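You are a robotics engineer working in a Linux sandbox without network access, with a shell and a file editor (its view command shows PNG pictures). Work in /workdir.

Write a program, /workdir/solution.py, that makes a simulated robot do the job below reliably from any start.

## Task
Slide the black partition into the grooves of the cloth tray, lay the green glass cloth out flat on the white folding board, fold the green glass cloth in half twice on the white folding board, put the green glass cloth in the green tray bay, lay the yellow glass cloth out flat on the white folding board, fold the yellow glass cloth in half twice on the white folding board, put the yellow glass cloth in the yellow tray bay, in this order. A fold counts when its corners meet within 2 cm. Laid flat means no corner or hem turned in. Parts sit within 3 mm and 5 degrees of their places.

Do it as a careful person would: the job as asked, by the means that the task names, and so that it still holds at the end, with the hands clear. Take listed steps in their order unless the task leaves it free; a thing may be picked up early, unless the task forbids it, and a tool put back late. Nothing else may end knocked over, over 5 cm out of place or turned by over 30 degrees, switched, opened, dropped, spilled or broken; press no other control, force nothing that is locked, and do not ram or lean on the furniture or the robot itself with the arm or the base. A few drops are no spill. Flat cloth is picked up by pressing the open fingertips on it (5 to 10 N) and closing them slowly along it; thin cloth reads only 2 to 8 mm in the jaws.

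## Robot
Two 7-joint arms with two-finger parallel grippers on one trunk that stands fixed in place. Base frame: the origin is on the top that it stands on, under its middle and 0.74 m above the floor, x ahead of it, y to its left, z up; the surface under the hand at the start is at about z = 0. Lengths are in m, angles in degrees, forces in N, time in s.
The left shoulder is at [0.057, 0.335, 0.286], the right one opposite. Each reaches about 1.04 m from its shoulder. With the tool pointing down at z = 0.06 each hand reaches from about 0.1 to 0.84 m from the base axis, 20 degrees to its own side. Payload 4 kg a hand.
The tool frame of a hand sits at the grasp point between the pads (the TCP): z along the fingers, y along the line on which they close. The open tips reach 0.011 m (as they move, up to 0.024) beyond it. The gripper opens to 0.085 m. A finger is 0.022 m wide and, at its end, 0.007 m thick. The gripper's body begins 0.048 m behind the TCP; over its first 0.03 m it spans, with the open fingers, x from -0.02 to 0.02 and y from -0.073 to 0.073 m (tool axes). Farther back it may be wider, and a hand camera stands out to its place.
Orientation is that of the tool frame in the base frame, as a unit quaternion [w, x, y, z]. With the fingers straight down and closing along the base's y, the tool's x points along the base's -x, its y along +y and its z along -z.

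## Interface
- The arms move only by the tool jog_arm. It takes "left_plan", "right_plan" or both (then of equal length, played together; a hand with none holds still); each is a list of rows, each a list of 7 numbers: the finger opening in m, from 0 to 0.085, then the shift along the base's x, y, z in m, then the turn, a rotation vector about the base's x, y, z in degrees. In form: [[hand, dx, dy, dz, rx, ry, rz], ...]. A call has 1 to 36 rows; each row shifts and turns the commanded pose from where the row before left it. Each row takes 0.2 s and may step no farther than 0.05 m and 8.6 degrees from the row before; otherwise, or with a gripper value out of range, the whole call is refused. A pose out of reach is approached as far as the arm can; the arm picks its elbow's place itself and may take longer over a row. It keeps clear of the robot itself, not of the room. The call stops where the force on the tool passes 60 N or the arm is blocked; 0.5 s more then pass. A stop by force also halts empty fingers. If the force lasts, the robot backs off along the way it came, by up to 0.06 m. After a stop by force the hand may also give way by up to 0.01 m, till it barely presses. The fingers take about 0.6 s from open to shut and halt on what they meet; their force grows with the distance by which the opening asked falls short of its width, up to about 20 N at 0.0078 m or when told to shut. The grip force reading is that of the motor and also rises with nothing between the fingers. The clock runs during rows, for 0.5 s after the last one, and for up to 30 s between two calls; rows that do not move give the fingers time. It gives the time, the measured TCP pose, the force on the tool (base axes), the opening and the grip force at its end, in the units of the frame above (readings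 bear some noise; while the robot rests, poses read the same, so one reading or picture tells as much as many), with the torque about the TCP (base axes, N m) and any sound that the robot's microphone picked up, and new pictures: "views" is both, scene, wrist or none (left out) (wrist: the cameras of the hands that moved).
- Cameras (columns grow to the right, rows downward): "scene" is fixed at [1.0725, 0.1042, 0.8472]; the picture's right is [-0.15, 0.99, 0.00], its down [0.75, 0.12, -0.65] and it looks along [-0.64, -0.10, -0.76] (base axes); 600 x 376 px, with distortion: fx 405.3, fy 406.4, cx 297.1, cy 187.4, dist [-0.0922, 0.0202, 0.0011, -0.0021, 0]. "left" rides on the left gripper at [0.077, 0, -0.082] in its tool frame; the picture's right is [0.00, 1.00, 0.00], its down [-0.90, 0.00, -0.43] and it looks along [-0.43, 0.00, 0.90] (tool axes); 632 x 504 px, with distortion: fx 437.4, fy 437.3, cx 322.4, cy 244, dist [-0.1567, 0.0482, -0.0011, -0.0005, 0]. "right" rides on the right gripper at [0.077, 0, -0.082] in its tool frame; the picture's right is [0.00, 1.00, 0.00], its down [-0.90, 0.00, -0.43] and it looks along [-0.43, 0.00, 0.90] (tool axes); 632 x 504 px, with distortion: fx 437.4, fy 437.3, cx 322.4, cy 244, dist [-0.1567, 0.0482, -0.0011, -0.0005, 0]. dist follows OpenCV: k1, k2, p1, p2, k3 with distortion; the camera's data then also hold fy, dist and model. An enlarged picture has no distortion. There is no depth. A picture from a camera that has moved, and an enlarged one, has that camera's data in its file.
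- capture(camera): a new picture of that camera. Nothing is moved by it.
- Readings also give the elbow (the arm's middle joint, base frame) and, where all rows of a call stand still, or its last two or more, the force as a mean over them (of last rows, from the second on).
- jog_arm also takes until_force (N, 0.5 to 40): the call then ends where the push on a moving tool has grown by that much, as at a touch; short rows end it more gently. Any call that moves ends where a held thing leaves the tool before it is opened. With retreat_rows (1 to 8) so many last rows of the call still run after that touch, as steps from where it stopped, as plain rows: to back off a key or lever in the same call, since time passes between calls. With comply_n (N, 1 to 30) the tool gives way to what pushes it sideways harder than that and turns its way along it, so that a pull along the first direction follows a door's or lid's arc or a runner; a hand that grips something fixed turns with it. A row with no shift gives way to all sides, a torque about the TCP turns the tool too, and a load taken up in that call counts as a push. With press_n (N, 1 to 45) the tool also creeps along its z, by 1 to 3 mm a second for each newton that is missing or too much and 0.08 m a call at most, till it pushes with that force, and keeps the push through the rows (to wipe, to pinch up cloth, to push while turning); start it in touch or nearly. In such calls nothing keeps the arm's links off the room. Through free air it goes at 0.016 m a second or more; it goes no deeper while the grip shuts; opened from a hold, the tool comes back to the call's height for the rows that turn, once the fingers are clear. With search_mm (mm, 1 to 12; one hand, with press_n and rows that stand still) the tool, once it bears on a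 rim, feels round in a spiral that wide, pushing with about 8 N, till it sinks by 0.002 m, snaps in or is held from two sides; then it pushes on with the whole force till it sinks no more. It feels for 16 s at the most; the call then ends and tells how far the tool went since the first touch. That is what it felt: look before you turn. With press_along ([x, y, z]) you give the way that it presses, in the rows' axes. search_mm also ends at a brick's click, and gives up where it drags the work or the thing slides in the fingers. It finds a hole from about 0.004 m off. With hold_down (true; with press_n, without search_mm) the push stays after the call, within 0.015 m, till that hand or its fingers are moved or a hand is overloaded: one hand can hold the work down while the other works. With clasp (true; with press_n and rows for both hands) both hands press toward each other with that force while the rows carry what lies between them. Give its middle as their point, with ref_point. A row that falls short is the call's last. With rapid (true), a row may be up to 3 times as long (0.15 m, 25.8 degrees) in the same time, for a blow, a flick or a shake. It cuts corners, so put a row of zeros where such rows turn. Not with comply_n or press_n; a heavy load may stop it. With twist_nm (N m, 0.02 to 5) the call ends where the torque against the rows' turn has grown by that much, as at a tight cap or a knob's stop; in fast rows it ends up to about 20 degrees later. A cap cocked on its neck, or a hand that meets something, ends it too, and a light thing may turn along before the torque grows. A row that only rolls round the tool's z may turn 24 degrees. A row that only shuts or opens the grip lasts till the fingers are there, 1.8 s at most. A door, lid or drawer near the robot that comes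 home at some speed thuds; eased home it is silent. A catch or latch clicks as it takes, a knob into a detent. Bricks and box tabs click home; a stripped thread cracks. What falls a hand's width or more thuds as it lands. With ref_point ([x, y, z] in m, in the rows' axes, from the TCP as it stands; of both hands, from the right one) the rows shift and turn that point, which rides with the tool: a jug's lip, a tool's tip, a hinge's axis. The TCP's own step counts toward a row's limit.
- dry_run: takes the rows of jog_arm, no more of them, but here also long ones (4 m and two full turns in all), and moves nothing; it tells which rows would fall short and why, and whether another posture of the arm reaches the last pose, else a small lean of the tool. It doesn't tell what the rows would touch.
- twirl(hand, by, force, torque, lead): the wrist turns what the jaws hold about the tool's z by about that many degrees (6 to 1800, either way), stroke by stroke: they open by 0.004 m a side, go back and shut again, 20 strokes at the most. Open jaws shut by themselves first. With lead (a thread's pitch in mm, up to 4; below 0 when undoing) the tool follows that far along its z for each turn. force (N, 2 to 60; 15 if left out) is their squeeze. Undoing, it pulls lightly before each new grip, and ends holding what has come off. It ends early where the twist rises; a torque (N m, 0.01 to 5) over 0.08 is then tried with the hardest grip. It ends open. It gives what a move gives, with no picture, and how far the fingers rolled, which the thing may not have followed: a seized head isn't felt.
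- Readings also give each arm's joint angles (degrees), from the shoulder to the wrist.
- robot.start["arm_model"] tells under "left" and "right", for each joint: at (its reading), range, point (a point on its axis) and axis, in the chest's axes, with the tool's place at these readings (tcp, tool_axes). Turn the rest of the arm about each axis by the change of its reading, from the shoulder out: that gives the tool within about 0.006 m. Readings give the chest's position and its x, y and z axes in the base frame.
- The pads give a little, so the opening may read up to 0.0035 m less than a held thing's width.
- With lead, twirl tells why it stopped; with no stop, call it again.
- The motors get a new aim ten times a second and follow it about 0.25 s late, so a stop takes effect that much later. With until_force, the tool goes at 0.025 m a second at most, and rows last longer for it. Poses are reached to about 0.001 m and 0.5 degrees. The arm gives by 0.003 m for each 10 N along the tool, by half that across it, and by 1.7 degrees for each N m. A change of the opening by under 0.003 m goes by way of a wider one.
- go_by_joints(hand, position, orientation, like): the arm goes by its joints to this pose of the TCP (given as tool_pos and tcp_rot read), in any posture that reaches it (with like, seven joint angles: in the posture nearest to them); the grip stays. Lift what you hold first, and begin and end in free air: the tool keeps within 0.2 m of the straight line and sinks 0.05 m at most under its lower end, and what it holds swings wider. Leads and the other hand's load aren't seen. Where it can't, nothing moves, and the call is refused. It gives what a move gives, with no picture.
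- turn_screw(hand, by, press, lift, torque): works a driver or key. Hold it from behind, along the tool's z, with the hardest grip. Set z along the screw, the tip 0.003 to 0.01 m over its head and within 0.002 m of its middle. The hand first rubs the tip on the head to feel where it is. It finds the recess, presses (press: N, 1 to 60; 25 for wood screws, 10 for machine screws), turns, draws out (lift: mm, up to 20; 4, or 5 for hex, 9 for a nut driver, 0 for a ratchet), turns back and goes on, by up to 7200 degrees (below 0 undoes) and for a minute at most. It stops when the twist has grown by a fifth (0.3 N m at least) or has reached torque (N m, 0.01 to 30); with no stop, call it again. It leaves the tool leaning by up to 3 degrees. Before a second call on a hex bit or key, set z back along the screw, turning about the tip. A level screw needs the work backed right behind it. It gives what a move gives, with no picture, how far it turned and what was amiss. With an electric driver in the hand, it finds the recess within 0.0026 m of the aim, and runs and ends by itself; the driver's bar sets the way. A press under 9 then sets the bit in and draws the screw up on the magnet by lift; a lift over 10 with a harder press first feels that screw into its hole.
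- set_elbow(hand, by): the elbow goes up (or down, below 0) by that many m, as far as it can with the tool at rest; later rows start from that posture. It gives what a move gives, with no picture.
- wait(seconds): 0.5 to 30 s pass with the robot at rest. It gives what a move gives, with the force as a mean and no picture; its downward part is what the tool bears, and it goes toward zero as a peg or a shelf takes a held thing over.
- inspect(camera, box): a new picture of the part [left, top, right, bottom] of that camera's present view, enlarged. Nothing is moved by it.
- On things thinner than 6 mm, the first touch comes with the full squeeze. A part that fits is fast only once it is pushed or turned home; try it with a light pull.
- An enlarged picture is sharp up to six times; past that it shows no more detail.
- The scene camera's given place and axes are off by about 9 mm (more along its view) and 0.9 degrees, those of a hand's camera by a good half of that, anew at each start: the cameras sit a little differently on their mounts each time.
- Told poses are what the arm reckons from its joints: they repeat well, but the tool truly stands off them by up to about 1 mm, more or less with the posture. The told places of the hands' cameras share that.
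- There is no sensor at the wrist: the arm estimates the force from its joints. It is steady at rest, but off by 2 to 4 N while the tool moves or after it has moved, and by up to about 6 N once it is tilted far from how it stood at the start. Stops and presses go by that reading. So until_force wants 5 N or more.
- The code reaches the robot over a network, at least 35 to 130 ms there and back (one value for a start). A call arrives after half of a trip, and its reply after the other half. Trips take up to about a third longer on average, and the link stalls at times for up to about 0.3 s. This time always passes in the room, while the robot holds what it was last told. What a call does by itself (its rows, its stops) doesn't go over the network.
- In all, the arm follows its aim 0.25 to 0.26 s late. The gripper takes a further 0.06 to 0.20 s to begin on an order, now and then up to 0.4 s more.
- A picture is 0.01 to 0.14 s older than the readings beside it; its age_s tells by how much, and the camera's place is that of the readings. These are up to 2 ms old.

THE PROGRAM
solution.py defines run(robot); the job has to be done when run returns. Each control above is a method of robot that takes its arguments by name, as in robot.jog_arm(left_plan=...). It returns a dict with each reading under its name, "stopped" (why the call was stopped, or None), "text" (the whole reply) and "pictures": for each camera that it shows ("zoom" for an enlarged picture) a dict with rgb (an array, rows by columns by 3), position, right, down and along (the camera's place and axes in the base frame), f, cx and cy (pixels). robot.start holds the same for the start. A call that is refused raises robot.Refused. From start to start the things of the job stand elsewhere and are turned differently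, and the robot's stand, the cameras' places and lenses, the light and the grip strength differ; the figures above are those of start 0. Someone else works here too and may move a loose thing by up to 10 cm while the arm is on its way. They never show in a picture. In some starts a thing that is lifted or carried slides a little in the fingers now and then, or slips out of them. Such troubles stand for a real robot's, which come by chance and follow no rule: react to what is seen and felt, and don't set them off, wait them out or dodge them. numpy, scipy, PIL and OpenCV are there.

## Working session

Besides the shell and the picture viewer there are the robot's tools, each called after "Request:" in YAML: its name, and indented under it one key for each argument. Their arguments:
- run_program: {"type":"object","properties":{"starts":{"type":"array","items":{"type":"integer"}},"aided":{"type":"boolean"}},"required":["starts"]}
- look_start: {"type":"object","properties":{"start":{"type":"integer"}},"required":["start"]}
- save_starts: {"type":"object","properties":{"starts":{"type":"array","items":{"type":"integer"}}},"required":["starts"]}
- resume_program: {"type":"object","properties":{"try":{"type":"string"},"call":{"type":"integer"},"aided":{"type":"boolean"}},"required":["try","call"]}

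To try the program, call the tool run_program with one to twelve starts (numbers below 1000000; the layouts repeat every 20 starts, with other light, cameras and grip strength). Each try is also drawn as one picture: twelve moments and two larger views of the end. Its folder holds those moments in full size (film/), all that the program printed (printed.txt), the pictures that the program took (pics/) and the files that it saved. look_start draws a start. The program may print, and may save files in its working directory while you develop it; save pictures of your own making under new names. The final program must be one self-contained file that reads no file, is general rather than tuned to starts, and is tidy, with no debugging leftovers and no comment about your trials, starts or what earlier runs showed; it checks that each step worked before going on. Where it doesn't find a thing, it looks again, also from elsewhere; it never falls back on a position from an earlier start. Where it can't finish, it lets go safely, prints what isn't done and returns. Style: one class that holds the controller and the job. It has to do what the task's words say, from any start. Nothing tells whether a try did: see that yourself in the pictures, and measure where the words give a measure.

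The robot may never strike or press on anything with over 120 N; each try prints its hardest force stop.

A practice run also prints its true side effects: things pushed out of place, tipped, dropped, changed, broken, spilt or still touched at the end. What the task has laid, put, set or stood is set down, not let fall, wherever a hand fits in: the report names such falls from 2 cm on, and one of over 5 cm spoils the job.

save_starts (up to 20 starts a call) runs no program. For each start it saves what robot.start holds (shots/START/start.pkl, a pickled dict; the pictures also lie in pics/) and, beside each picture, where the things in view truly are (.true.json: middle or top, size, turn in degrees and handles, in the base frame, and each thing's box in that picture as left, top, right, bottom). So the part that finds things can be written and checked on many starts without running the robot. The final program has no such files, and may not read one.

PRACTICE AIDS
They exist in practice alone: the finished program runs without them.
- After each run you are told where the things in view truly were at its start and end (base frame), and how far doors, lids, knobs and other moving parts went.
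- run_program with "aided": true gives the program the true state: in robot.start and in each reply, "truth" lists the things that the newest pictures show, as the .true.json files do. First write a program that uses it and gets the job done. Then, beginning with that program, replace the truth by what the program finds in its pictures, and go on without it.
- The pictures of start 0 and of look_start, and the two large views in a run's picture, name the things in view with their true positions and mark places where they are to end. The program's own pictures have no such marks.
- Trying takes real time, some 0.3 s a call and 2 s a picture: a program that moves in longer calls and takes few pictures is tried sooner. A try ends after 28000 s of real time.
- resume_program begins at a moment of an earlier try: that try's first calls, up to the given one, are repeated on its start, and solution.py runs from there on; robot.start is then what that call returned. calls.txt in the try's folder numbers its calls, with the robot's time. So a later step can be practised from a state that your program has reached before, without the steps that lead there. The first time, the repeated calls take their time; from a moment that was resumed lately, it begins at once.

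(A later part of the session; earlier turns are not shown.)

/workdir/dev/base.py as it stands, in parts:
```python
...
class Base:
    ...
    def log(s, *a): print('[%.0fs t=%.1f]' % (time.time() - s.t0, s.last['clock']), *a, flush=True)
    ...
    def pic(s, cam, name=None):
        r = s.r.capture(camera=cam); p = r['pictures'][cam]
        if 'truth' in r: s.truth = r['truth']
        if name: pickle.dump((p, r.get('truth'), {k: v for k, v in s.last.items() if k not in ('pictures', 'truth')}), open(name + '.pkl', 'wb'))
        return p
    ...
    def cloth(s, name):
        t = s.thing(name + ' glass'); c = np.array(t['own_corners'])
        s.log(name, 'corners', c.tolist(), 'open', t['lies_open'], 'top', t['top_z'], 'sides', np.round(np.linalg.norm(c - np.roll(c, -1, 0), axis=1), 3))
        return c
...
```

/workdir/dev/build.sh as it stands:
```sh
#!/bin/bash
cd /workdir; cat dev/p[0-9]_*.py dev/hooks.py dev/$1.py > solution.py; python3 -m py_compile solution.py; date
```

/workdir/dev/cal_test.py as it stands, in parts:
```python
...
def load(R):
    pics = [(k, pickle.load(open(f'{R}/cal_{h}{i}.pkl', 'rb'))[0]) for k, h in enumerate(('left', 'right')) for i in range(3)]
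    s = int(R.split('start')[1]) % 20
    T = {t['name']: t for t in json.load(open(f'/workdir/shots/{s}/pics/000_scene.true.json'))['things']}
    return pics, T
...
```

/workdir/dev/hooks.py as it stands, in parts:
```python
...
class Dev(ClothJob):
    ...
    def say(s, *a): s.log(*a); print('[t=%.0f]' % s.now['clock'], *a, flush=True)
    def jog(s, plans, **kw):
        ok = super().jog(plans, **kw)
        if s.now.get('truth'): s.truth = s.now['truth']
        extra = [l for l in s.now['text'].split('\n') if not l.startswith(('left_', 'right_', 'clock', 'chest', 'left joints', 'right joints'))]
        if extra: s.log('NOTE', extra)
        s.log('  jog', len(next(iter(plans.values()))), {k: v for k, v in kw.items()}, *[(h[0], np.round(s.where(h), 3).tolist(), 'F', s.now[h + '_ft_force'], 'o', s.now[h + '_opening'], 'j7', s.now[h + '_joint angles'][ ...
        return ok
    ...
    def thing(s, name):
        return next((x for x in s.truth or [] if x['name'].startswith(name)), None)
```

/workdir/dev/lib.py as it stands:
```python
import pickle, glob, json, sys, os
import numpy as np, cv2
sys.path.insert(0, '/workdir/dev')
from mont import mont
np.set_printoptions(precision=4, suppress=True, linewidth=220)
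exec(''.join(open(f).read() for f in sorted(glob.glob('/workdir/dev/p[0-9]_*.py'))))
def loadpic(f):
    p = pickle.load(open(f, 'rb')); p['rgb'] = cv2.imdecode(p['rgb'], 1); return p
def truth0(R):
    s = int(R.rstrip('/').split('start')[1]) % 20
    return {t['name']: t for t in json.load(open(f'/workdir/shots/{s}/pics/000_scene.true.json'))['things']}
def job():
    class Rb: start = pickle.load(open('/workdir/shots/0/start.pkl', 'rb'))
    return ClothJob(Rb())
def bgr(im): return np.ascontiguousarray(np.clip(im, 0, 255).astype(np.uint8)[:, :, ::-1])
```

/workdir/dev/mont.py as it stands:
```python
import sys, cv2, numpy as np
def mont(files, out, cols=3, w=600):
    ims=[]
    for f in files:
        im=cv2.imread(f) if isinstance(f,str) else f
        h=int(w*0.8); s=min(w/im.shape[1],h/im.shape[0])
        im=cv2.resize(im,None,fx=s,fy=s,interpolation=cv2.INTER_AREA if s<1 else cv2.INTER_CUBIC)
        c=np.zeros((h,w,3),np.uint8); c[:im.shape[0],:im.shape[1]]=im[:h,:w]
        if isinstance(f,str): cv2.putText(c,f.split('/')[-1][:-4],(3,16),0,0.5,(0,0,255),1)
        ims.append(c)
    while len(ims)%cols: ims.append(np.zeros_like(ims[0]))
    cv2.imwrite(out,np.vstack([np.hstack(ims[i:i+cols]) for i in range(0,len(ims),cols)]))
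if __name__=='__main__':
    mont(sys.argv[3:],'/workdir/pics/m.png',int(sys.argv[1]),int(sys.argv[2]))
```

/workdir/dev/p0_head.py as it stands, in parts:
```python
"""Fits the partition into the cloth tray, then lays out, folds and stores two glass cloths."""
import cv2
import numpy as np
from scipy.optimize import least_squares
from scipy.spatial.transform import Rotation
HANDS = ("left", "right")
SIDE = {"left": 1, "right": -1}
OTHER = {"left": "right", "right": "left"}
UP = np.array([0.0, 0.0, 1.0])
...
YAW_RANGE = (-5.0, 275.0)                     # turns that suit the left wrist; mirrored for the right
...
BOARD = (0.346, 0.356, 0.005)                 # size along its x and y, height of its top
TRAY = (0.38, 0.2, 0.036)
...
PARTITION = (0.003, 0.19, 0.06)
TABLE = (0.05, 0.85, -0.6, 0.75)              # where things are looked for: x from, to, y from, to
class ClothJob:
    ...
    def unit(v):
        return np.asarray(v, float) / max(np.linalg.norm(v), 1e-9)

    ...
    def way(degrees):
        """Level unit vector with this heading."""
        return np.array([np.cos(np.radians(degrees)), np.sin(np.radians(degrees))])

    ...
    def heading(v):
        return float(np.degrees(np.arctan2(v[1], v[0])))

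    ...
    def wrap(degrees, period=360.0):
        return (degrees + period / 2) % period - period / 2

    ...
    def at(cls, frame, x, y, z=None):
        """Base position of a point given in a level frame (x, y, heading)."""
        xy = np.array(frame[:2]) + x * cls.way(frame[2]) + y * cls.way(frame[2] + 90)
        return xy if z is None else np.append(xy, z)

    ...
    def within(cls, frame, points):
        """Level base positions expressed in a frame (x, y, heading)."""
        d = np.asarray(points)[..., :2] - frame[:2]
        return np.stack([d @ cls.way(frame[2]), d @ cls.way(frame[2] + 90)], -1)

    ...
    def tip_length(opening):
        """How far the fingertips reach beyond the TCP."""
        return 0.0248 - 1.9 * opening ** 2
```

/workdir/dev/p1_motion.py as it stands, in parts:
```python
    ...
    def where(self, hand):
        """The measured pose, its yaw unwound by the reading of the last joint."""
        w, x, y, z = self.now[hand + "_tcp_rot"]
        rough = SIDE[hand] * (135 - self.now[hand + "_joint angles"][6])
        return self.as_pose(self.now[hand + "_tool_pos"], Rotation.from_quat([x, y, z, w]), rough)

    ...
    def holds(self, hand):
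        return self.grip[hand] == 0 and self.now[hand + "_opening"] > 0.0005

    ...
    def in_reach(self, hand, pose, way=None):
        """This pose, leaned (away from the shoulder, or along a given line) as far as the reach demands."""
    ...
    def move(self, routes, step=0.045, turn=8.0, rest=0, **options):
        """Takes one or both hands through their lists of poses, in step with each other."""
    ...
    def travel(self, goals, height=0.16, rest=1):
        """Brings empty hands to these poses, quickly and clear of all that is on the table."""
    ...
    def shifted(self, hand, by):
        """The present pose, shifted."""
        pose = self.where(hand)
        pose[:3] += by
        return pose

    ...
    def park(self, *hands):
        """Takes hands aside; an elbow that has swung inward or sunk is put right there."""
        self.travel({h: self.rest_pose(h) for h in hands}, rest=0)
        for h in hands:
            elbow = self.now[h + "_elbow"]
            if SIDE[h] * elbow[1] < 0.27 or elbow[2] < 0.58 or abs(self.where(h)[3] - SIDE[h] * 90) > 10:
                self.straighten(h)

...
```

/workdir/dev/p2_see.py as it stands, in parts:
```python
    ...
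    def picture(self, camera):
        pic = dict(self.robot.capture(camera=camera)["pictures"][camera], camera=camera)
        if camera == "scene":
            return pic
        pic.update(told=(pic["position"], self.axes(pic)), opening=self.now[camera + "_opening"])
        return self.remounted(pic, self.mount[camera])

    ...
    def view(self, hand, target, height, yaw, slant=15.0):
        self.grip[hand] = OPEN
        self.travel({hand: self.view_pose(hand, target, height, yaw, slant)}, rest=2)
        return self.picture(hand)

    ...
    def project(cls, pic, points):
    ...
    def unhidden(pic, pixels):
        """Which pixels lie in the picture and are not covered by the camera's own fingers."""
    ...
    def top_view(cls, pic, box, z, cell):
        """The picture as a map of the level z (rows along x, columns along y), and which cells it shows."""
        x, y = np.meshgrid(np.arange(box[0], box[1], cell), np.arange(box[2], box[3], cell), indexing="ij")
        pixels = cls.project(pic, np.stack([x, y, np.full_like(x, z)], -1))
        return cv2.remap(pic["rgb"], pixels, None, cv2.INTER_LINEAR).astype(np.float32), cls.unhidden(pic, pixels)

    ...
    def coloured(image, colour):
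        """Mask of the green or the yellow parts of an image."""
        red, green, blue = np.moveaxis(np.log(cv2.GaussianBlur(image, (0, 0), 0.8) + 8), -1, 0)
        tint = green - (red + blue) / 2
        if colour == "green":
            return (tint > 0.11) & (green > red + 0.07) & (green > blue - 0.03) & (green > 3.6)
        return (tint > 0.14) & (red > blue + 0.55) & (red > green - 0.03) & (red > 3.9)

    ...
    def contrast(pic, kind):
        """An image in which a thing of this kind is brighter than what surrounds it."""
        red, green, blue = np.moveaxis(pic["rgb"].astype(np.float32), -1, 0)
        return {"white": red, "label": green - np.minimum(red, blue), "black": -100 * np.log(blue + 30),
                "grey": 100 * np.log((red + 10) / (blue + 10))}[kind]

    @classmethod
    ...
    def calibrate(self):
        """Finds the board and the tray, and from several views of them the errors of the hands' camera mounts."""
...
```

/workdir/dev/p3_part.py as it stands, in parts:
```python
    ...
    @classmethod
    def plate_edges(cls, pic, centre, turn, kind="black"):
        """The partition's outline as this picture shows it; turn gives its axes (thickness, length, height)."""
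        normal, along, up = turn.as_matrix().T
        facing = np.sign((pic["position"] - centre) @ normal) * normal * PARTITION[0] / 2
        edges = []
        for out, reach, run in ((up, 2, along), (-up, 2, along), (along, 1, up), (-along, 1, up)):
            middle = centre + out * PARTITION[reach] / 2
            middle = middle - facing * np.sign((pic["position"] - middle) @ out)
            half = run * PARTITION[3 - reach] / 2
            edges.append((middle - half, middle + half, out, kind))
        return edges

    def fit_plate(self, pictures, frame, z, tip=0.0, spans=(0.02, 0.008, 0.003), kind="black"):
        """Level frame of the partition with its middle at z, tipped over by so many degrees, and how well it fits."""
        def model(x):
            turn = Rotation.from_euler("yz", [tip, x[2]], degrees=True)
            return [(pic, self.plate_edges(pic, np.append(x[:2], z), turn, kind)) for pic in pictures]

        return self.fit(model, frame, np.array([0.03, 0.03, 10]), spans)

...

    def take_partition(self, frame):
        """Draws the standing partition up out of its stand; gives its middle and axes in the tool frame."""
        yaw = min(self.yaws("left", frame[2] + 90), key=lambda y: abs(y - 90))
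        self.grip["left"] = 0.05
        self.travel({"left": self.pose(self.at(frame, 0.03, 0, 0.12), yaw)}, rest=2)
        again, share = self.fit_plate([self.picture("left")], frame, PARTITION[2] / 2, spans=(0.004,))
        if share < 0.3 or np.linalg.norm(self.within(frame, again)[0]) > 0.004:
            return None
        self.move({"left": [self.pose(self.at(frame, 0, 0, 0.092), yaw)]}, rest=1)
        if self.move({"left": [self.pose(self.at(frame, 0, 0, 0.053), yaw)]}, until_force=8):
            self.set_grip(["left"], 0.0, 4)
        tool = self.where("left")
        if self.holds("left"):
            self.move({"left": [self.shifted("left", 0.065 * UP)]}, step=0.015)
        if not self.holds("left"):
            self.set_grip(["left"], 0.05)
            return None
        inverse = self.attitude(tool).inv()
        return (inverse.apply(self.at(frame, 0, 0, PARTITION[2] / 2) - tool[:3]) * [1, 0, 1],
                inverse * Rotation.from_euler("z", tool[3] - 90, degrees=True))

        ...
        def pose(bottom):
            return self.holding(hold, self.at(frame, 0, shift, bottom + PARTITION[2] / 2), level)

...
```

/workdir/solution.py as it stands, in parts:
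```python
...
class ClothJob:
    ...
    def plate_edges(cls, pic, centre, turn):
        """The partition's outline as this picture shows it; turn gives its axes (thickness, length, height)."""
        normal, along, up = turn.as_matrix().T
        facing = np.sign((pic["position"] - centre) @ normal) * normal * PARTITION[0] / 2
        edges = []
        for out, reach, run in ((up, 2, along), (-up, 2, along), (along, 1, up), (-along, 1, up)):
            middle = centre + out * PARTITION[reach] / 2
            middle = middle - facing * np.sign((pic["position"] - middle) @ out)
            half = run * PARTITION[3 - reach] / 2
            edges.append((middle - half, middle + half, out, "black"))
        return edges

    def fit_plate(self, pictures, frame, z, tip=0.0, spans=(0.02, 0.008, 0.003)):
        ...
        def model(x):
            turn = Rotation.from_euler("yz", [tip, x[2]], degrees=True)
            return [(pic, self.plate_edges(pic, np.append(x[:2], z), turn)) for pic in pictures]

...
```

View /workdir/runs/010_start0/film.png

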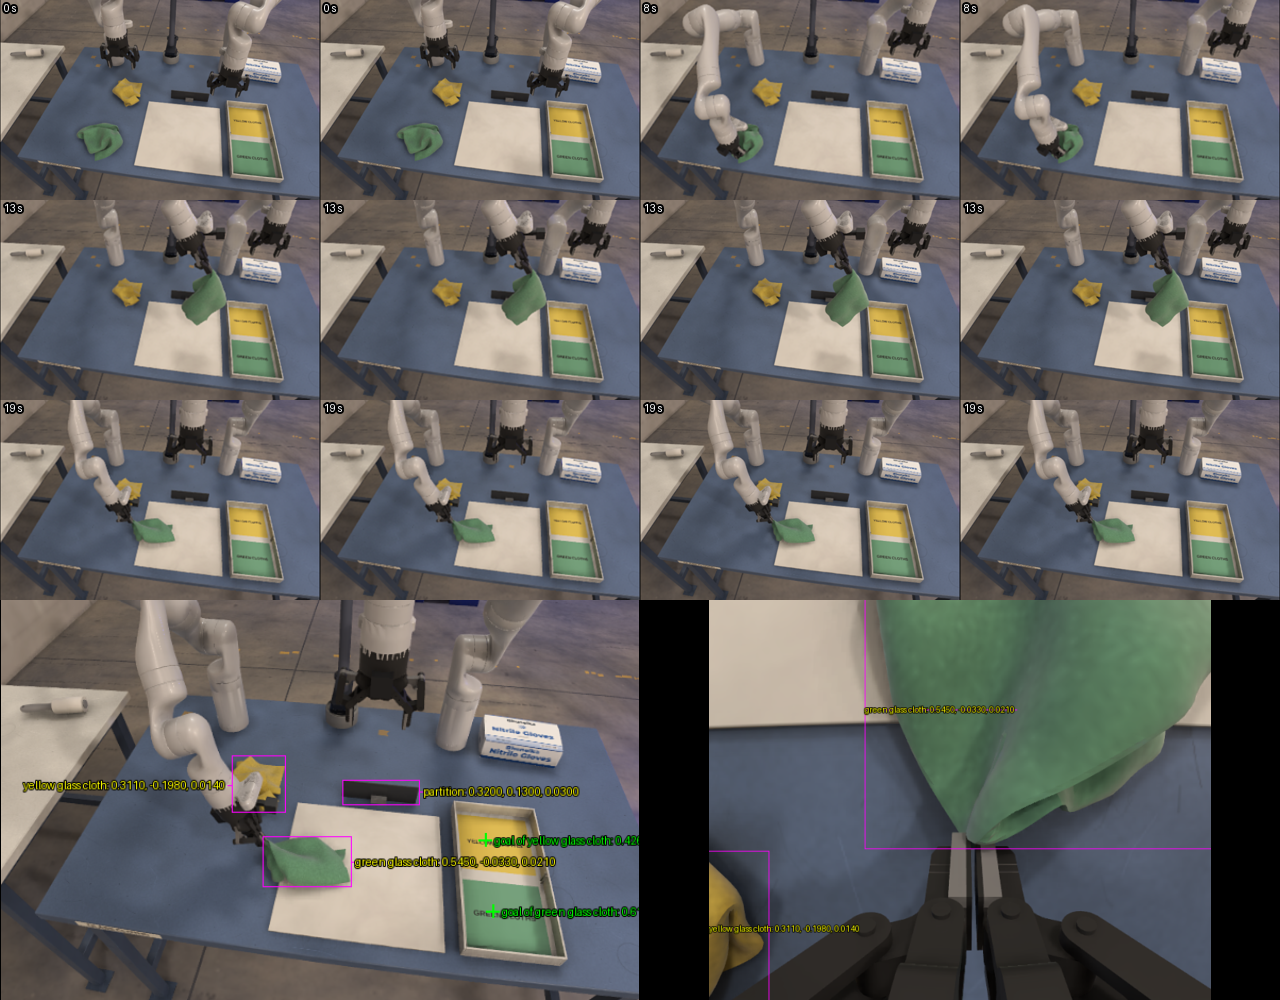

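```bash
cd /workdir; python3 - <<'EOF'
s = open('dev/p2_see.py').read()
s = s.replace(''',
                "grey": 100 * np.log((red + 10) / (blue + 10))}[kind]''', '}[kind]')
open('dev/p2_see.py', 'w').write(s)
s = open('dev/p3_part.py').read()
s = s.replace('turn, kind="black"):', 'turn):').replace('middle + half, out, kind))', 'middle + half, out, "black"))')
s = s.replace(', kind="black"):', '):').replace('turn, kind)) for pic', 'turn)) for pic')
s = s.replace('''        again, share = self.fit_plate([self.picture("left")], frame, PARTITION[2] / 2, spans=(0.004,))
        if share < 0.3 or np.linalg.norm(self.within(frame, again)[0]) > 0.004:
            return None
''', '''        if not self.still_stands(self.picture("left"), frame):
            return None
''')
s = s.replace('''    def take_partition(self, frame):''', '''    def still_stands(self, pic, frame):
        """Whether the picture shows the partition's dark grey face where it was measured."""
        face = np.array([[self.at(frame, 0, y, z) for y in np.linspace(-0.07, 0.07, 29)] for z in (0.03, 0.04, 0.05)])
        pixels = self.project(pic, face)
        red, _, blue = np.moveaxis(cv2.remap(cv2.blur(pic["rgb"], (3, 3)), pixels, None, cv2.INTER_LINEAR).astype(float), -1, 0)
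        grey = (blue < 1.25 * red + 2) & (red < 0.6 * np.percentile(pic["rgb"][..., 0], 90) + 20)
        return grey[self.unhidden(pic, pixels)].mean() > 0.8

    def take_partition(self, frame):''')
open('dev/p3_part.py', 'w').write(s)
EOF
cat > dev/t.py <<'EOF'
from lib import *
J = job(); ims = []
for R in ('012_start6', '012_start11', '012_start0', '012_start5'):
    R = '/workdir/runs/' + R
    fs = sorted(glob.glob(R + '/p*.pkl')); T = truth0(R)
    P = [v for k, v in T.items() if k.startswith('partition')]
    fr = np.array([*P[0]['centre'][:2], 0])
    ps = [loadpic(f) for f in fs]
    for i, p in enumerate(ps):
        if p['camera'] == 'left' and abs(p['poses']['left'][2] - 0.12) < 0.003 and p['grip']['left'] == 0.05: break
    print([J.still_stands(p, fr + d) for d in ([0, 0, 0], [.002, 0, 0], [-.002, 0, 0], [0.01, 0, 0], [-0.01, 0, 0], [0, 0.05, 0], [0, -.05, 0], [0.05, 0, 0])])
EOF
cd dev; python3 t.py; cd ..; grep -n "def pinch" -A28 dev/base.py; python3 dev/mont.py 4 450 $(ls runs/009_start0/pics/*.png | tail -12) $(ls runs/010_start*/pics/*left.png | tail -8)
```

```text
[np.False_, np.False_, np.True_, np.False_, np.False_, np.False_, np.False_, np.False_]
[np.False_, np.False_, np.False_, np.False_, np.False_, np.False_, np.False_, np.False_]
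[np.True_, np.True_, np.True_, np.True_, np.True_, np.True_, np.True_, np.False_]
[np.True_, np.True_, np.True_, np.True_, np.True_, np.True_, np.True_, np.False_]
69:    def pinch(s, spec, w=0.03, force=7, n=5):
70-        """spec: {hand: (xy, rot, surface z)}"""
71-        s.path({h: [((*xy, z + 0.07), r, w), ((*xy, z + 0.028), r, w)] for h, (xy, r, z) in spec.items()})
72-        plans = {h: [[w, 0, 0, 0, 0, 0, 0]] * 3 + [[w * (1 - (i + 1) / n), 0, 0, 0, 0, 0, 0] for i in range(n)] for h in spec}
73-        s.jog(plans, press_n=force)
74-        for h in spec: s.grip[h] = 0.0; s.state(h)
75-    def unpinch(s, hands, w=0.04, force=4, n=4):
76-        plans = {h: [[0, 0, 0, 0, 0, 0, 0]] * 2 + [[w * ((i + 1) / n), 0, 0, 0, 0, 0, 0] for i in range(n)] for h in hands}
77-        s.jog(plans, press_n=force)
78-        for h in hands: s.grip[h] = w; s.state(h)
```

View /workdir/pics/m.png

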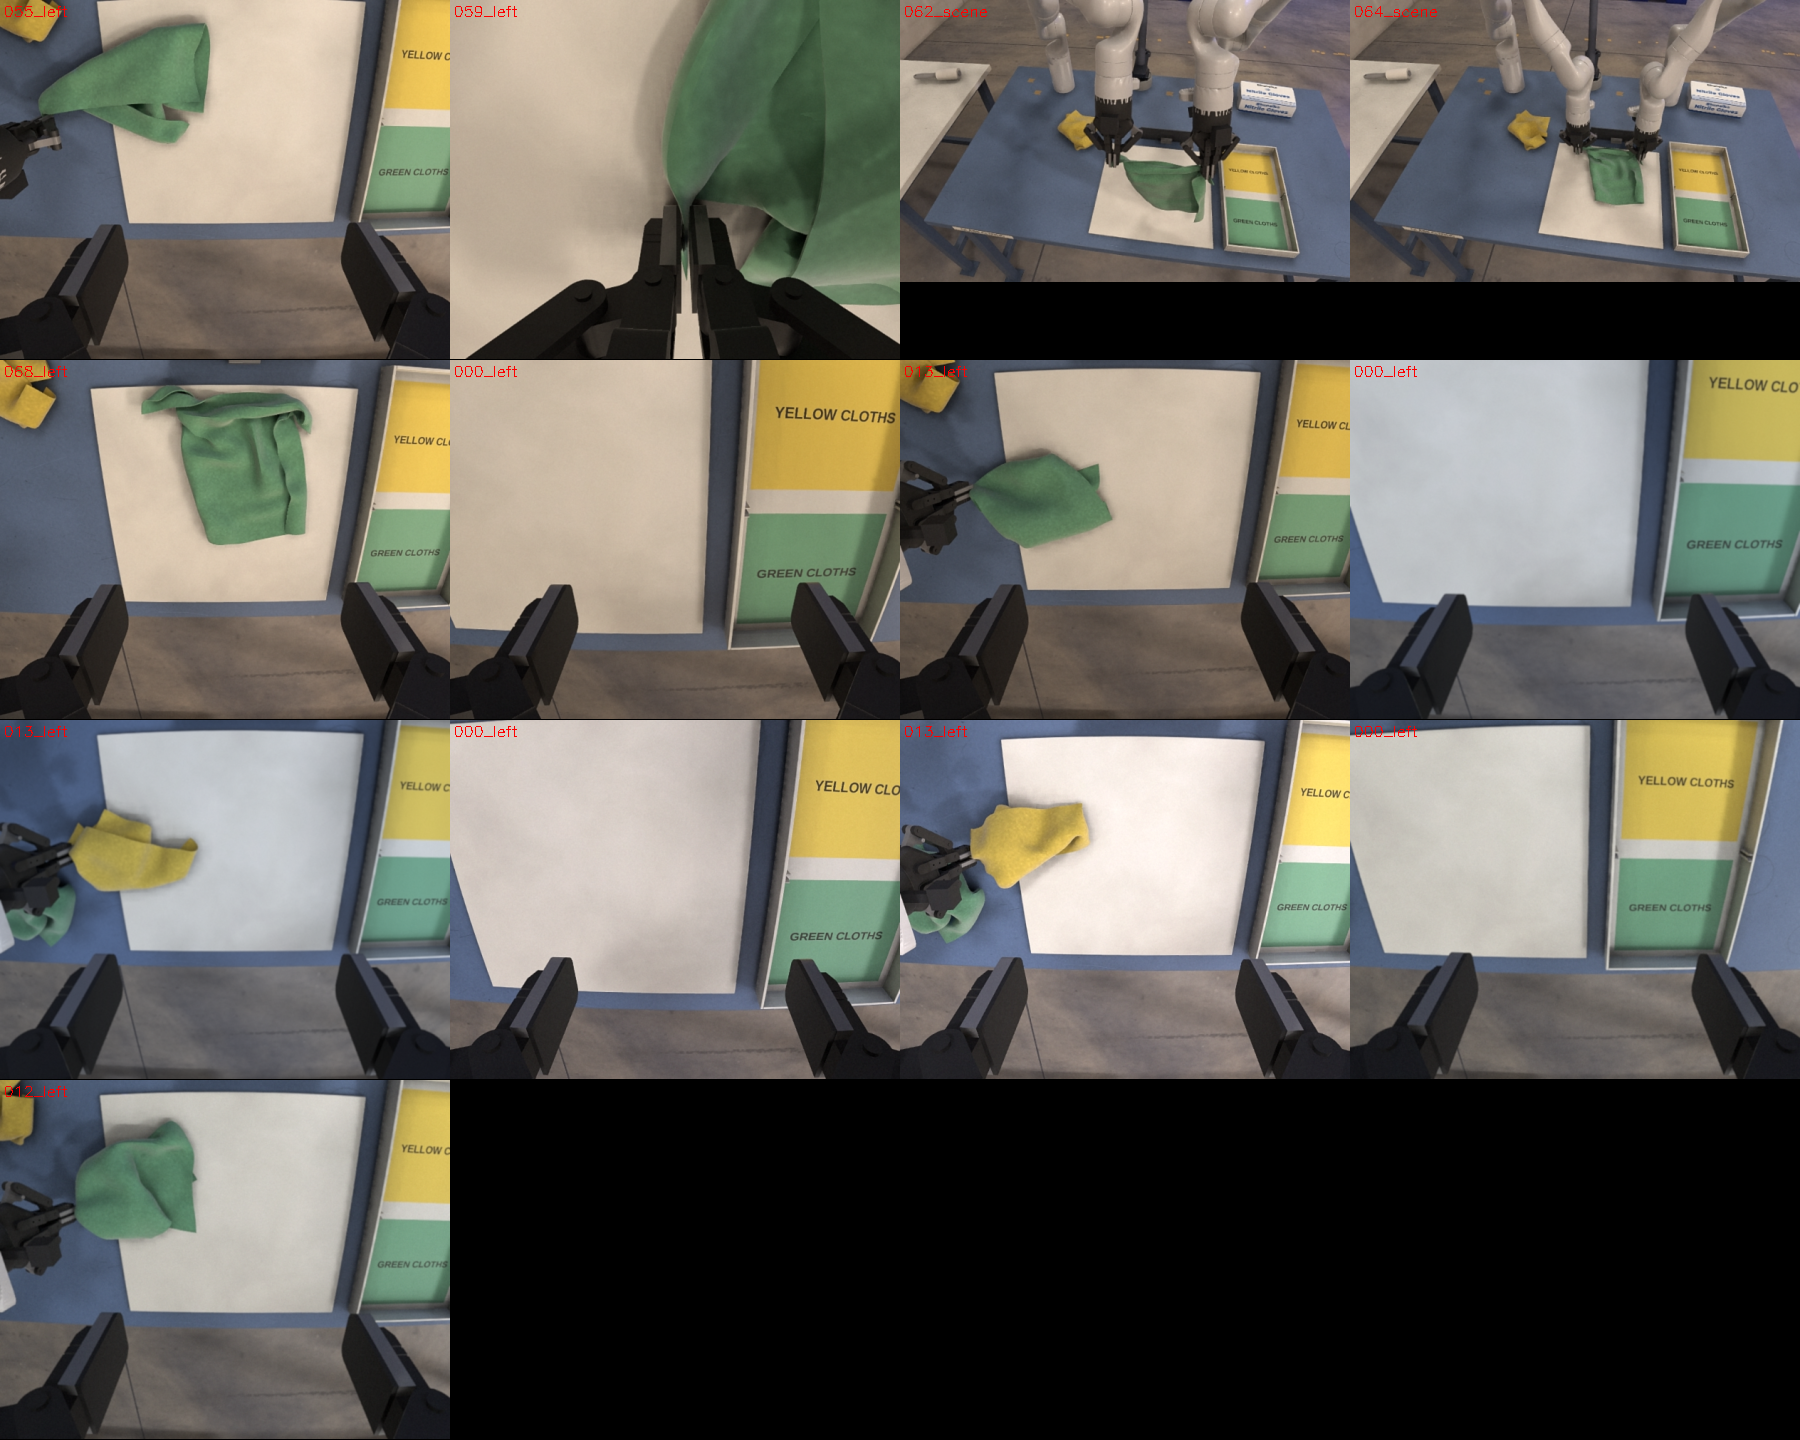

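```bash
cd /workdir; python3 - <<'EOF'
s = open('dev/p3_part.py').read()
a = s.index('    def still_stands'); b = s.index('    def take_partition')
s = s[:a] + '''    def still_stands(self, pic, frame):
        """Whether the picture shows the partition's top edge where it was measured."""
        across = np.linspace(-0.004, 0.004, 17)
        strip = [[self.at(frame, x, y, PARTITION[2]) for x in across] for y in np.linspace(-0.05, 0.05, 60)]
        profile = np.median(cv2.remap(pic["rgb"].astype(np.float32), self.project(pic, strip), None, cv2.INTER_LINEAR), axis=0)
        return np.abs(profile[3:] - profile[:-3]).sum(1).max() > 14

''' + s[b:]
open('dev/p3_part.py', 'w').write(s)
EOF
cd dev; python3 t.py; cd ..; ls runs/010_start*/pics/ | head -40; python3 dev/mont.py 2 800 runs/010_start0/pics/00[1-4]*right.png runs/010_start2/pics/00[1-4]*right.png runs/010_start11/pics/00[1-4]*right.png runs/010_start14/pics/00[1-4]*right.png
```

```text
[np.True_, np.True_, np.True_, np.True_, np.False_, np.True_, np.True_, np.False_]
[np.True_, np.True_, np.True_, np.True_, np.False_, np.True_, np.True_, np.False_]
[np.True_, np.True_, np.True_, np.True_, np.False_, np.True_, np.True_, np.False_]
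[np.True_, np.True_, np.True_, np.True_, np.False_, np.True_, np.True_, np.False_]
runs/010_start0/pics/:
000_left.json
000_left.png
000_right.json
000_right.png
000_scene.json
000_scene.png
002_right.json
002_right.png
006_right.json
006_right.png
009_scene.json
009_scene.png
013_left.json
013_left.png

runs/010_start11/pics/:
000_left.json
000_left.png
000_right.json
000_right.png
000_scene.json
000_scene.png
002_right.json
002_right.png
006_right.json
006_right.png
009_scene.json
009_scene.png
013_left.json
013_left.png

runs/010_start14/pics/:
000_left.json
000_left.png
000_right.json
000_right.png
000_scene.json
000_scene.png
002_right.json
```

View /workdir/pics/m.png

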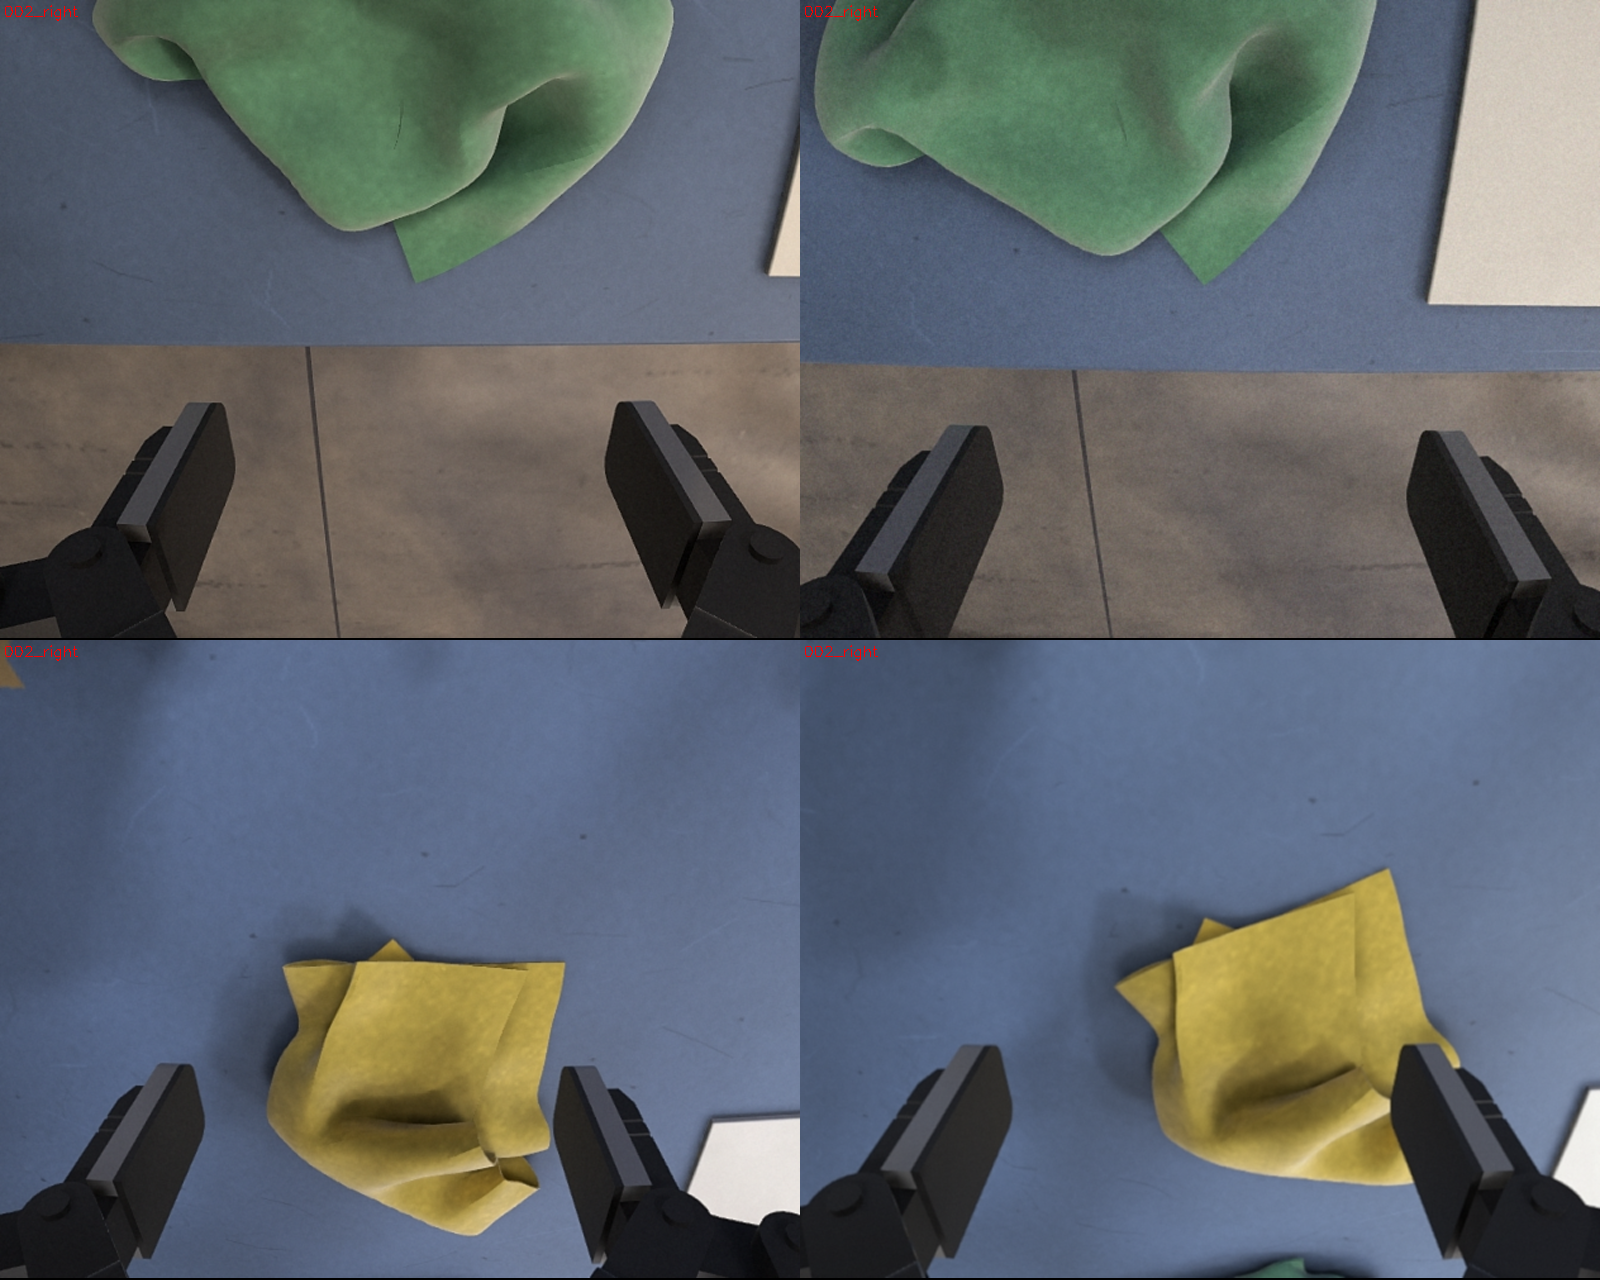

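```bash
cd /workdir; cat > dev/p4_clothsee.py <<'EOF'
    # ---------------------------------------------------------------- seeing a cloth

    def surface(self, xy):
        """Height of the board or the table at this place."""
        return BOARD[2] if np.all(np.abs(self.within(self.board, xy)) < np.array(BOARD[:2]) / 2) else 0.0

    def outline(self, pic, colour, z=BOARD[2]):
        """The cloth's outline, counterclockwise with a point every millimetre; None where it is not seen."""
        cell = 0.001 if pic["camera"] != "scene" else 0.002
        image, shown = self.top_view(pic, TABLE, z, cell)
        mask = (self.coloured(image, colour) & shown).astype(np.uint8)
        tray = [self.at(self.tray, sx * TRAY[0] / 2, sy * TRAY[1] / 2) for sx, sy in ((1, 1), (1, -1), (-1, -1), (-1, 1))]
        cv2.fillConvexPoly(mask, np.int32((np.array(tray) - [TABLE[0], TABLE[2]])[:, ::-1] / cell), 0)
        mask = cv2.morphologyEx(mask, cv2.MORPH_OPEN, cv2.getStructuringElement(cv2.MORPH_CROSS, (3, 3)))
        contour = max(cv2.findContours(mask, cv2.RETR_EXTERNAL, cv2.CHAIN_APPROX_NONE)[0], key=cv2.contourArea, default=None)
        if contour is None or cv2.contourArea(contour) * cell ** 2 < 0.003:
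            return None
        ring = gaussian_filter1d(contour[:, 0, ::-1] * cell + [TABLE[0], TABLE[2]], 1.0, axis=0, mode="wrap")
        ring = ring if cv2.contourArea(ring.astype(np.float32), True) > 0 else ring[::-1]
        ring = np.vstack([ring, ring[:1]])
        run = np.append(0, np.cumsum(np.linalg.norm(np.diff(ring, axis=0), axis=1)))
        return np.stack([np.interp(np.arange(0, run[-1], 0.001), run, c) for c in ring.T], 1)

    @staticmethod
    def cross(a, b):
        return a[..., 0] * b[..., 1] - a[..., 1] * b[..., 0]

    @classmethod
    def straight_run(cls, points, slack):
        """How many of these points keep near a straight line."""
        for count in range(12, len(points), 3):
            if np.abs(cls.cross(points[:count] - points[0], cls.unit(points[count] - points[0]))).max() > slack + 0.02 * count / 1000:
                return count - 3
        return len(points)

    @classmethod
    def corners(cls, ring):
        """The outline's corners: tip, the way in, both legs (ways and straight lengths), angle and bluntness."""
        ahead, behind = np.roll(ring, -12, 0) - ring, np.roll(ring, 12, 0) - ring
        angles = np.degrees(np.arctan2(cls.cross(ahead, behind), np.sum(ahead * behind, 1))) % 360
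        found = []
        for k in np.flatnonzero((angles < 140) & (angles == minimum_filter1d(angles, 21, mode="wrap"))):
            sides = [ring[(k + sense * np.arange(3, min(320, len(ring) // 2))) % len(ring)] for sense in (1, -1)]
            lengths = np.array([cls.straight_run(side, 0.0015) for side in sides])
            ends = [side[:min(length, 30)] for side, length in zip(sides, lengths)]
            legs = np.array([cls.unit(end[len(end) // 2:].mean(0) - end[:len(end) // 2].mean(0)) for end in ends])
            if cls.cross(*legs) < 0.2:
                continue
            tip = ends[0].mean(0) + legs[0] * cls.cross(ends[1].mean(0) - ends[0].mean(0), legs[1]) / cls.cross(*legs)
            found.append(SimpleNamespace(tip=tip, inward=cls.unit(legs.sum(0)), legs=legs, lengths=(lengths + 3) / 1000, index=k,
                                         angle=np.degrees(np.arccos(legs[0] @ legs[1])), blunt=np.linalg.norm(ring - tip, axis=1).min()))
        for corner in found:
            corner.merit = (np.exp(-((corner.angle - 88) / 20) ** 2) * np.exp(-(max(corner.blunt - 0.002, 0) / 0.002) ** 2)
                            * np.sqrt(min(corner.lengths.min(), 0.06) / 0.06))
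        return sorted(found, key=lambda corner: -corner.merit)

EOF
cat > dev/p5_clothmove.py <<'EOF'
    # ---------------------------------------------------------------- handling a cloth

    def pinch_yaw(self, hand, inward, then=0.0):
        """A yaw at which the fingers close along this way and which leaves room for a turn by so much."""
        options = self.wrap(self.heading(inward) - 90, 180) + 180 * np.arange(-2, 3)
        return min(options, key=lambda yaw: max(abs(SIDE[hand] * y - np.mean(YAW_RANGE)) for y in (yaw, yaw + then)))

    def pinch(self, spots, opening, force=7.0):
        """Pinches cloth up against the inner finger, which stays where it is set down.

        spots gives for each hand the place of that finger, the way into the cloth and the yaw."""
        above, down, plans = {}, {}, {}
        for h, (place, inward, yaw) in spots.items():
            self.grip[h] = opening
            touch = self.pose((*(place - inward * opening / 2), self.surface(place) + self.tip_length(opening) + 0.005), yaw)
            down[h] = [self.in_reach(h, touch, self.way(yaw))]
            above[h] = down[h][0] + [0, 0, 0.06, 0, 0, 0]
            plans[h] = [[opening] + [0] * 6] * 3
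            plans[h] += [[opening * k / 5, *inward * opening / 10, 0, 0, 0, 0] for k in range(4, -1, -1)]
        self.travel(above, height=0.11)
        self.move(down, step=0.025)
        self.jog(plans, press_n=force)
        for h in spots:
            self.grip[h], self.pressed[h] = 0.0, force
        self.move({h: [self.shifted(h, 0.02 * UP)] for h in spots})
        return all(self.holds(h) for h in spots)

    def let_go(self, ways, opening=0.04):
        """Opens the hands, each keeping its inner finger in place, and lifts them off the cloth."""
        self.jog({h: [[opening * k / 3, *-inward * opening / 6, 0, 0, 0, 0] for k in (1, 2, 3)] for h, inward in ways.items()})
        for h in ways:
            self.grip[h] = opening
        self.move({h: [self.shifted(h, 0.07 * UP)] for h in ways}, step=0.025)

    def low(self, xy, gap=0.004):
        """The TCP's place when shut fingers are this far above the surface."""
        return np.append(xy, self.surface(xy) + self.tip_length(0) + gap)

    def trail(self, hand, inward):
        """Hangs the held cloth and trails it down across the board to this hand's side; gives the way into it."""
        start, side = self.where(hand), SIDE[hand]
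        yaw = min(self.yaws(hand, start[3] + self.board[2] - side * 90 - self.heading(inward), 360) or [start[3]], key=lambda y: abs(y - start[3]))
        end = self.low(self.at(self.board, -0.03, 0.15 if hand == "left" else -0.21))
        top = np.append(end[:2] - side * 0.38 * self.way(self.board[2] + 90), 0.39)
        lift = np.append(0.6 * start[:2] + 0.4 * top[:2], 0.36)
        self.move({hand: [self.in_reach(hand, self.pose(lift, (start[3] + yaw) / 2)), self.in_reach(hand, self.pose(top, yaw))]}, rest=2)
        self.hung(hand)
        self.move({hand: [self.in_reach(hand, self.pose(top + (end - top) * k / 4, yaw)) for k in (1, 2, 3, 4)]}, step=0.04)
        return self.way(self.heading(inward) + yaw - start[3])

    def pair_poses(self, middle, z, span, line, yaws):
        """Poses of both hands, so far apart about this middle, the left one toward the heading line."""
        return {h: self.in_reach(h, self.pose((*(middle + SIDE[h] * span / 2 * self.way(line)), z), yaws[h] + line)) for h in HANDS}

    def pair(self):
        """Middle, distance and heading of the two hands, and their yaws relative to that heading."""
        left, right = self.where("left"), self.where("right")
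        line = self.heading(left[:2] - right[:2])
        return (left[:2] + right[:2]) / 2, np.linalg.norm(left[:2] - right[:2]), line, {"left": left[3] - line, "right": right[3] - line}

    def move_pair(self, stations, **options):
        return self.move({h: [station[h] for station in stations] for h in HANDS}, **options)

    def lay(self, sense, end_x, drop, extra):
        """Lifts the cloth by both hands, draws it taut and trails it down along the board's x; gives the turn made."""
        middle, span, line, yaws = self.pair()
        across = self.board[2] + 90
        end = self.at(self.board, end_x, 0)
        top = end - sense * (drop + 0.03) * self.way(self.board[2])
        z = drop + 0.05
        self.move_pair([self.pair_poses(middle + (top - middle) * k / 3, 0.05 + (z - 0.05) * min(k / 2, 1), span, line + (across - line) * k / 3, yaws) for k in (1, 2, 3)], step=0.04)
        if extra > 0:
            self.move_pair([self.pair_poses(top, z, span + extra, across, yaws)], step=0.005, until_force=5)
            span = self.pair()[1] - 0.008
        self.hung("both")
        floor = self.low(end)[2]
        self.move_pair([self.pair_poses(top + (end - top) * k / 4, z + (floor - z) * k / 4, span, across, yaws) for k in (1, 2, 3, 4)], step=0.03)
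        return across - line

    def hung(self, what):
        pass

EOF
sed -i 's/^import cv2$/from types import SimpleNamespace\n\nimport cv2/; s/^from scipy.optimize import least_squares/from scipy.ndimage import gaussian_filter1d, minimum_filter1d\nfrom scipy.optimize import least_squares/' dev/p0_head.py
echo >> dev/p3_part.py
python3 - <<'EOF'
import pickle, numpy as np
t = [np.round(pickle.load(open(f'/workdir/shots/{i}/start.pkl','rb'))['left_tool_pos'],4).tolist() for i in range(20)]
print(len({tuple(x) for x in t}))
s = open('/workdir/dev/hooks.py').read()
s += '''    def cloth(s, colour):
        c = s.thing(colour + ' glass')
        return np.array(c['own_corners']) if c else np.zeros((4, 3))
    def index(s):
        return int(np.argmin(np.linalg.norm(np.array(%s) - s.robot.start['left_tool_pos'], axis=1)))
    def tag(s, name): s.log('TAG', name, s.npic)
''' % t
open('/workdir/dev/hooks.py','w').write(s)
import json
print([t for t in json.load(open('/workdir/shots/0/pics/000_scene.true.json'))['things'] if 'glass' in t['name']])
EOF
cat > dev/e9.py <<'EOF'
def run(robot):
    s = Dev(robot); i = s.index(); colour = ('green', 'yellow')[i % 2]
    inset0 = (0.024, 0.03, 0.036)[i // 2 % 3]
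    s.hung = lambda what: (s.picture('scene'), s.tag('hung'))
    s.calibrate(); s.park('left')
    def look(hand, centre, h, stereo=True):
        yaw = SIDE[hand] * 10
        if stereo: s.view(hand, centre + [-0.08, SIDE[hand] * 0.06], h - 0.04, yaw, 10)
        p = s.view(hand, centre, h, yaw, 15); s.tag('look')
        ring = s.outline(p, colour, s.surface(centre)); cs = s.corners(ring); T = s.cloth(colour)
        for c in cs[:5]: s.log('corner', c.tip, 'len', c.lengths, 'ang %.0f blunt %.4f merit %.2f true %.3f' % (c.angle, c.blunt, c.merit, np.linalg.norm(T[:, :2] - c.tip, axis=1).min()))
        return ring, cs
    def take(spots):
        for inset in (inset0, inset0 + 0.008, inset0 + 0.02):
            ok = s.pinch({h: (t + inn * inset, inn, yaw) for h, (t, inn, yaw) in spots.items()}, inset + 0.01)
            s.say('pinch', inset, [s.now[h + '_opening'] for h in spots])
            for h in spots: s.picture(h); s.tag('pinch')
            spots = {h: v for h, v in spots.items() if not s.holds(h)}
            if ok: return True
        return False
    def turn_for(hand, inn): return s.wrap(-SIDE[hand] * 90 - s.heading(inn))
    def best_yaw(hand, inn):
        t = turn_for(hand, inn)
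        return min([s.pinch_yaw(hand, inn, t + d) for d in (0,)])
    ring = s.outline(s.picture('scene'), colour)
    ring, cs = look('right', ring.mean(0), 0.3)
    hand = 'right'; c = cs[0]
    for n in range(4):
        if not take({hand: (c.tip, c.inward, best_yaw(hand, c.inward))}): return
        inn = s.trail(hand, c.inward); o = OTHER[hand]; A = s.where(hand)[:2]
        ring, cs = look(o, A - [0, SIDE[hand] * 0.25], 0.34)
        far = np.linalg.norm(ring - A, axis=1).max()
        c = max(cs, key=lambda c: (c.merit + 0.05) * np.exp((np.linalg.norm(c.tip - A) - far) / 0.05))
        d = np.linalg.norm(c.tip - A); s.say('trail', hand, round(d, 3), c.lengths, round(c.merit, 2))
        if d > 0.27 and c.merit > 0.4: break
        s.let_go({hand: inn}); s.park(hand); hand = o
    else: return
    k = int(np.argmin(c.legs[:, 0])); leg = c.legs[k]; d = np.clip(c.lengths[k] - 0.015, 0.05, 0.085)
    P = ring[(c.index + (1, -1)[k] * int(d * 1000)) % len(ring)]; n = s.way(s.heading(leg) + (90, -90)[k])
    if not take({o: (P, n, s.pinch_yaw(o, n))}): return
    t = s.lay(-1, -0.12, 0.22, 0.03)
    s.let_go({hand: s.way(s.heading(inn) + t), o: s.way(s.heading(n) + t)})
    for rep in range(2):
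        s.park('right'); ring, cs = look('left', s.board[:2], 0.42)
        s.say('state', s.thing(colour + ' glass').get('lies_open'), [round(c.merit, 2) for c in cs[:4]])
        pairs = [(a.merit * b.merit + 0.1 * (a.tip[0] + b.tip[0]) * (1 - 2 * rep), a, b) for a in cs for b in cs if a is not b and 0.17 < np.linalg.norm(a.tip - b.tip) < 0.28
                 and a.legs[0] @ s.unit(b.tip - a.tip) > 0.9 and b.legs[1] @ s.unit(a.tip - b.tip) > 0.9]
        if not pairs: return
        _, a, b = max(pairs, key=lambda p: p[0])
        L, R = (a, b) if a.tip[1] > b.tip[1] else (b, a)
        t = 90 - s.heading(L.tip - R.tip); sense = 1 if b is L else -1
        if not take({h: (c.tip, c.inward, s.pinch_yaw(h, c.inward, t)) for h, c in (('left', L), ('right', R))}): return
        t = s.lay(sense, sense * 0.105, 0.25, 0.02)
        s.let_go({h: s.way(s.heading(c.inward) + t) for h, c in (('left', L), ('right', R))})
    s.park('right'); ring, cs = look('left', s.board[:2], 0.42)
    s.say('state', s.thing(colour + ' glass').get('lies_open'), [round(c.merit, 2) for c in cs[:4]])
EOF
dev/build.sh e9
cat > dev/t.py <<'EOF'
from lib import *
import time
J = job(); 
p = loadpic('/workdir/runs/012_start0/p001.pkl'); q = loadpic('/workdir/runs/012_start0/p019.pkl'); J.board, J.tray = q['board'], q['tray']
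for col in ('green', 'yellow'):
    t = time.time(); r = J.outline(p, col); print(r.mean(0), len(r)); cs = J.corners(r); print(time.time() - t, [(c.tip, c.angle, c.merit) for c in cs])
EOF
cd dev; python3 t.py
```

```text
20
[{'name': 'green glass cloth', 'centre': [0.607, -0.248, 0.016], 'corners': [[0.526, -0.239, 0.001], [0.597, -0.372, 0.004], [0.715, -0.244, 0.001], [0.619, -0.149, 0.002]], 'top_z': 0.058, 'own_corners': [[0.598, -0.269, 0.001], [0.715, -0.244, 0.001], [0.599, -0.246, 0.003], [0.593, -0.234, 0.003]], 'lies_open': 0.36, 'box': [142, 231, 230, 303]}, {'name': 'yellow glass cloth', 'centre': [0.311, -0.198, 0.014], 'corners': [[0.23, -0.135, 0.001], [0.24, -0.27, 0.009], [0.328, -0.278, 0.018], [0.407, -0.156, 0.023]], 'top_z': 0.053, 'own_corners': [[0.235, -0.152, 0.003], [0.354, -0.139, 0.001], [0.225, -0.219, 0.001], [0.23, -0.135, 0.001]], 'lies_open': 0.29, 'box': [210, 146, 267, 201]}]
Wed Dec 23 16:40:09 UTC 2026
[ 0.6296 -0.2292] 622
0.07969450950622559 [(array([ 0.7342, -0.2188]), np.float64(82.83011406294126), np.float64(0.5077177466081475)), (array([ 0.7054, -0.2505]), np.float64(120.25471109285981), np.float64(0.04052790347443316))]
[ 0.3262 -0.1767] 547
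0.05460929870605469 [(array([ 0.2595, -0.117 ]), np.float64(84.79030941340436), np.float64(0.7001163244623391)), (array([ 0.2363, -0.2173]), np.float64(87.1155884127744), np.float64(0.6301890727244939)), (array([ 0.4241, -0.165 ]), np.float64(105.50802110187504), np.float64(0.37466669360187715)), (array([ 0.2628, -0.2462]), np.float64(115.1609792054353), np.float64(0.10001427587508073)), (array([ 0.3839, -0.1073]), np.float64(120.7930345532034), np.float64(0.04022088663430635))]
```

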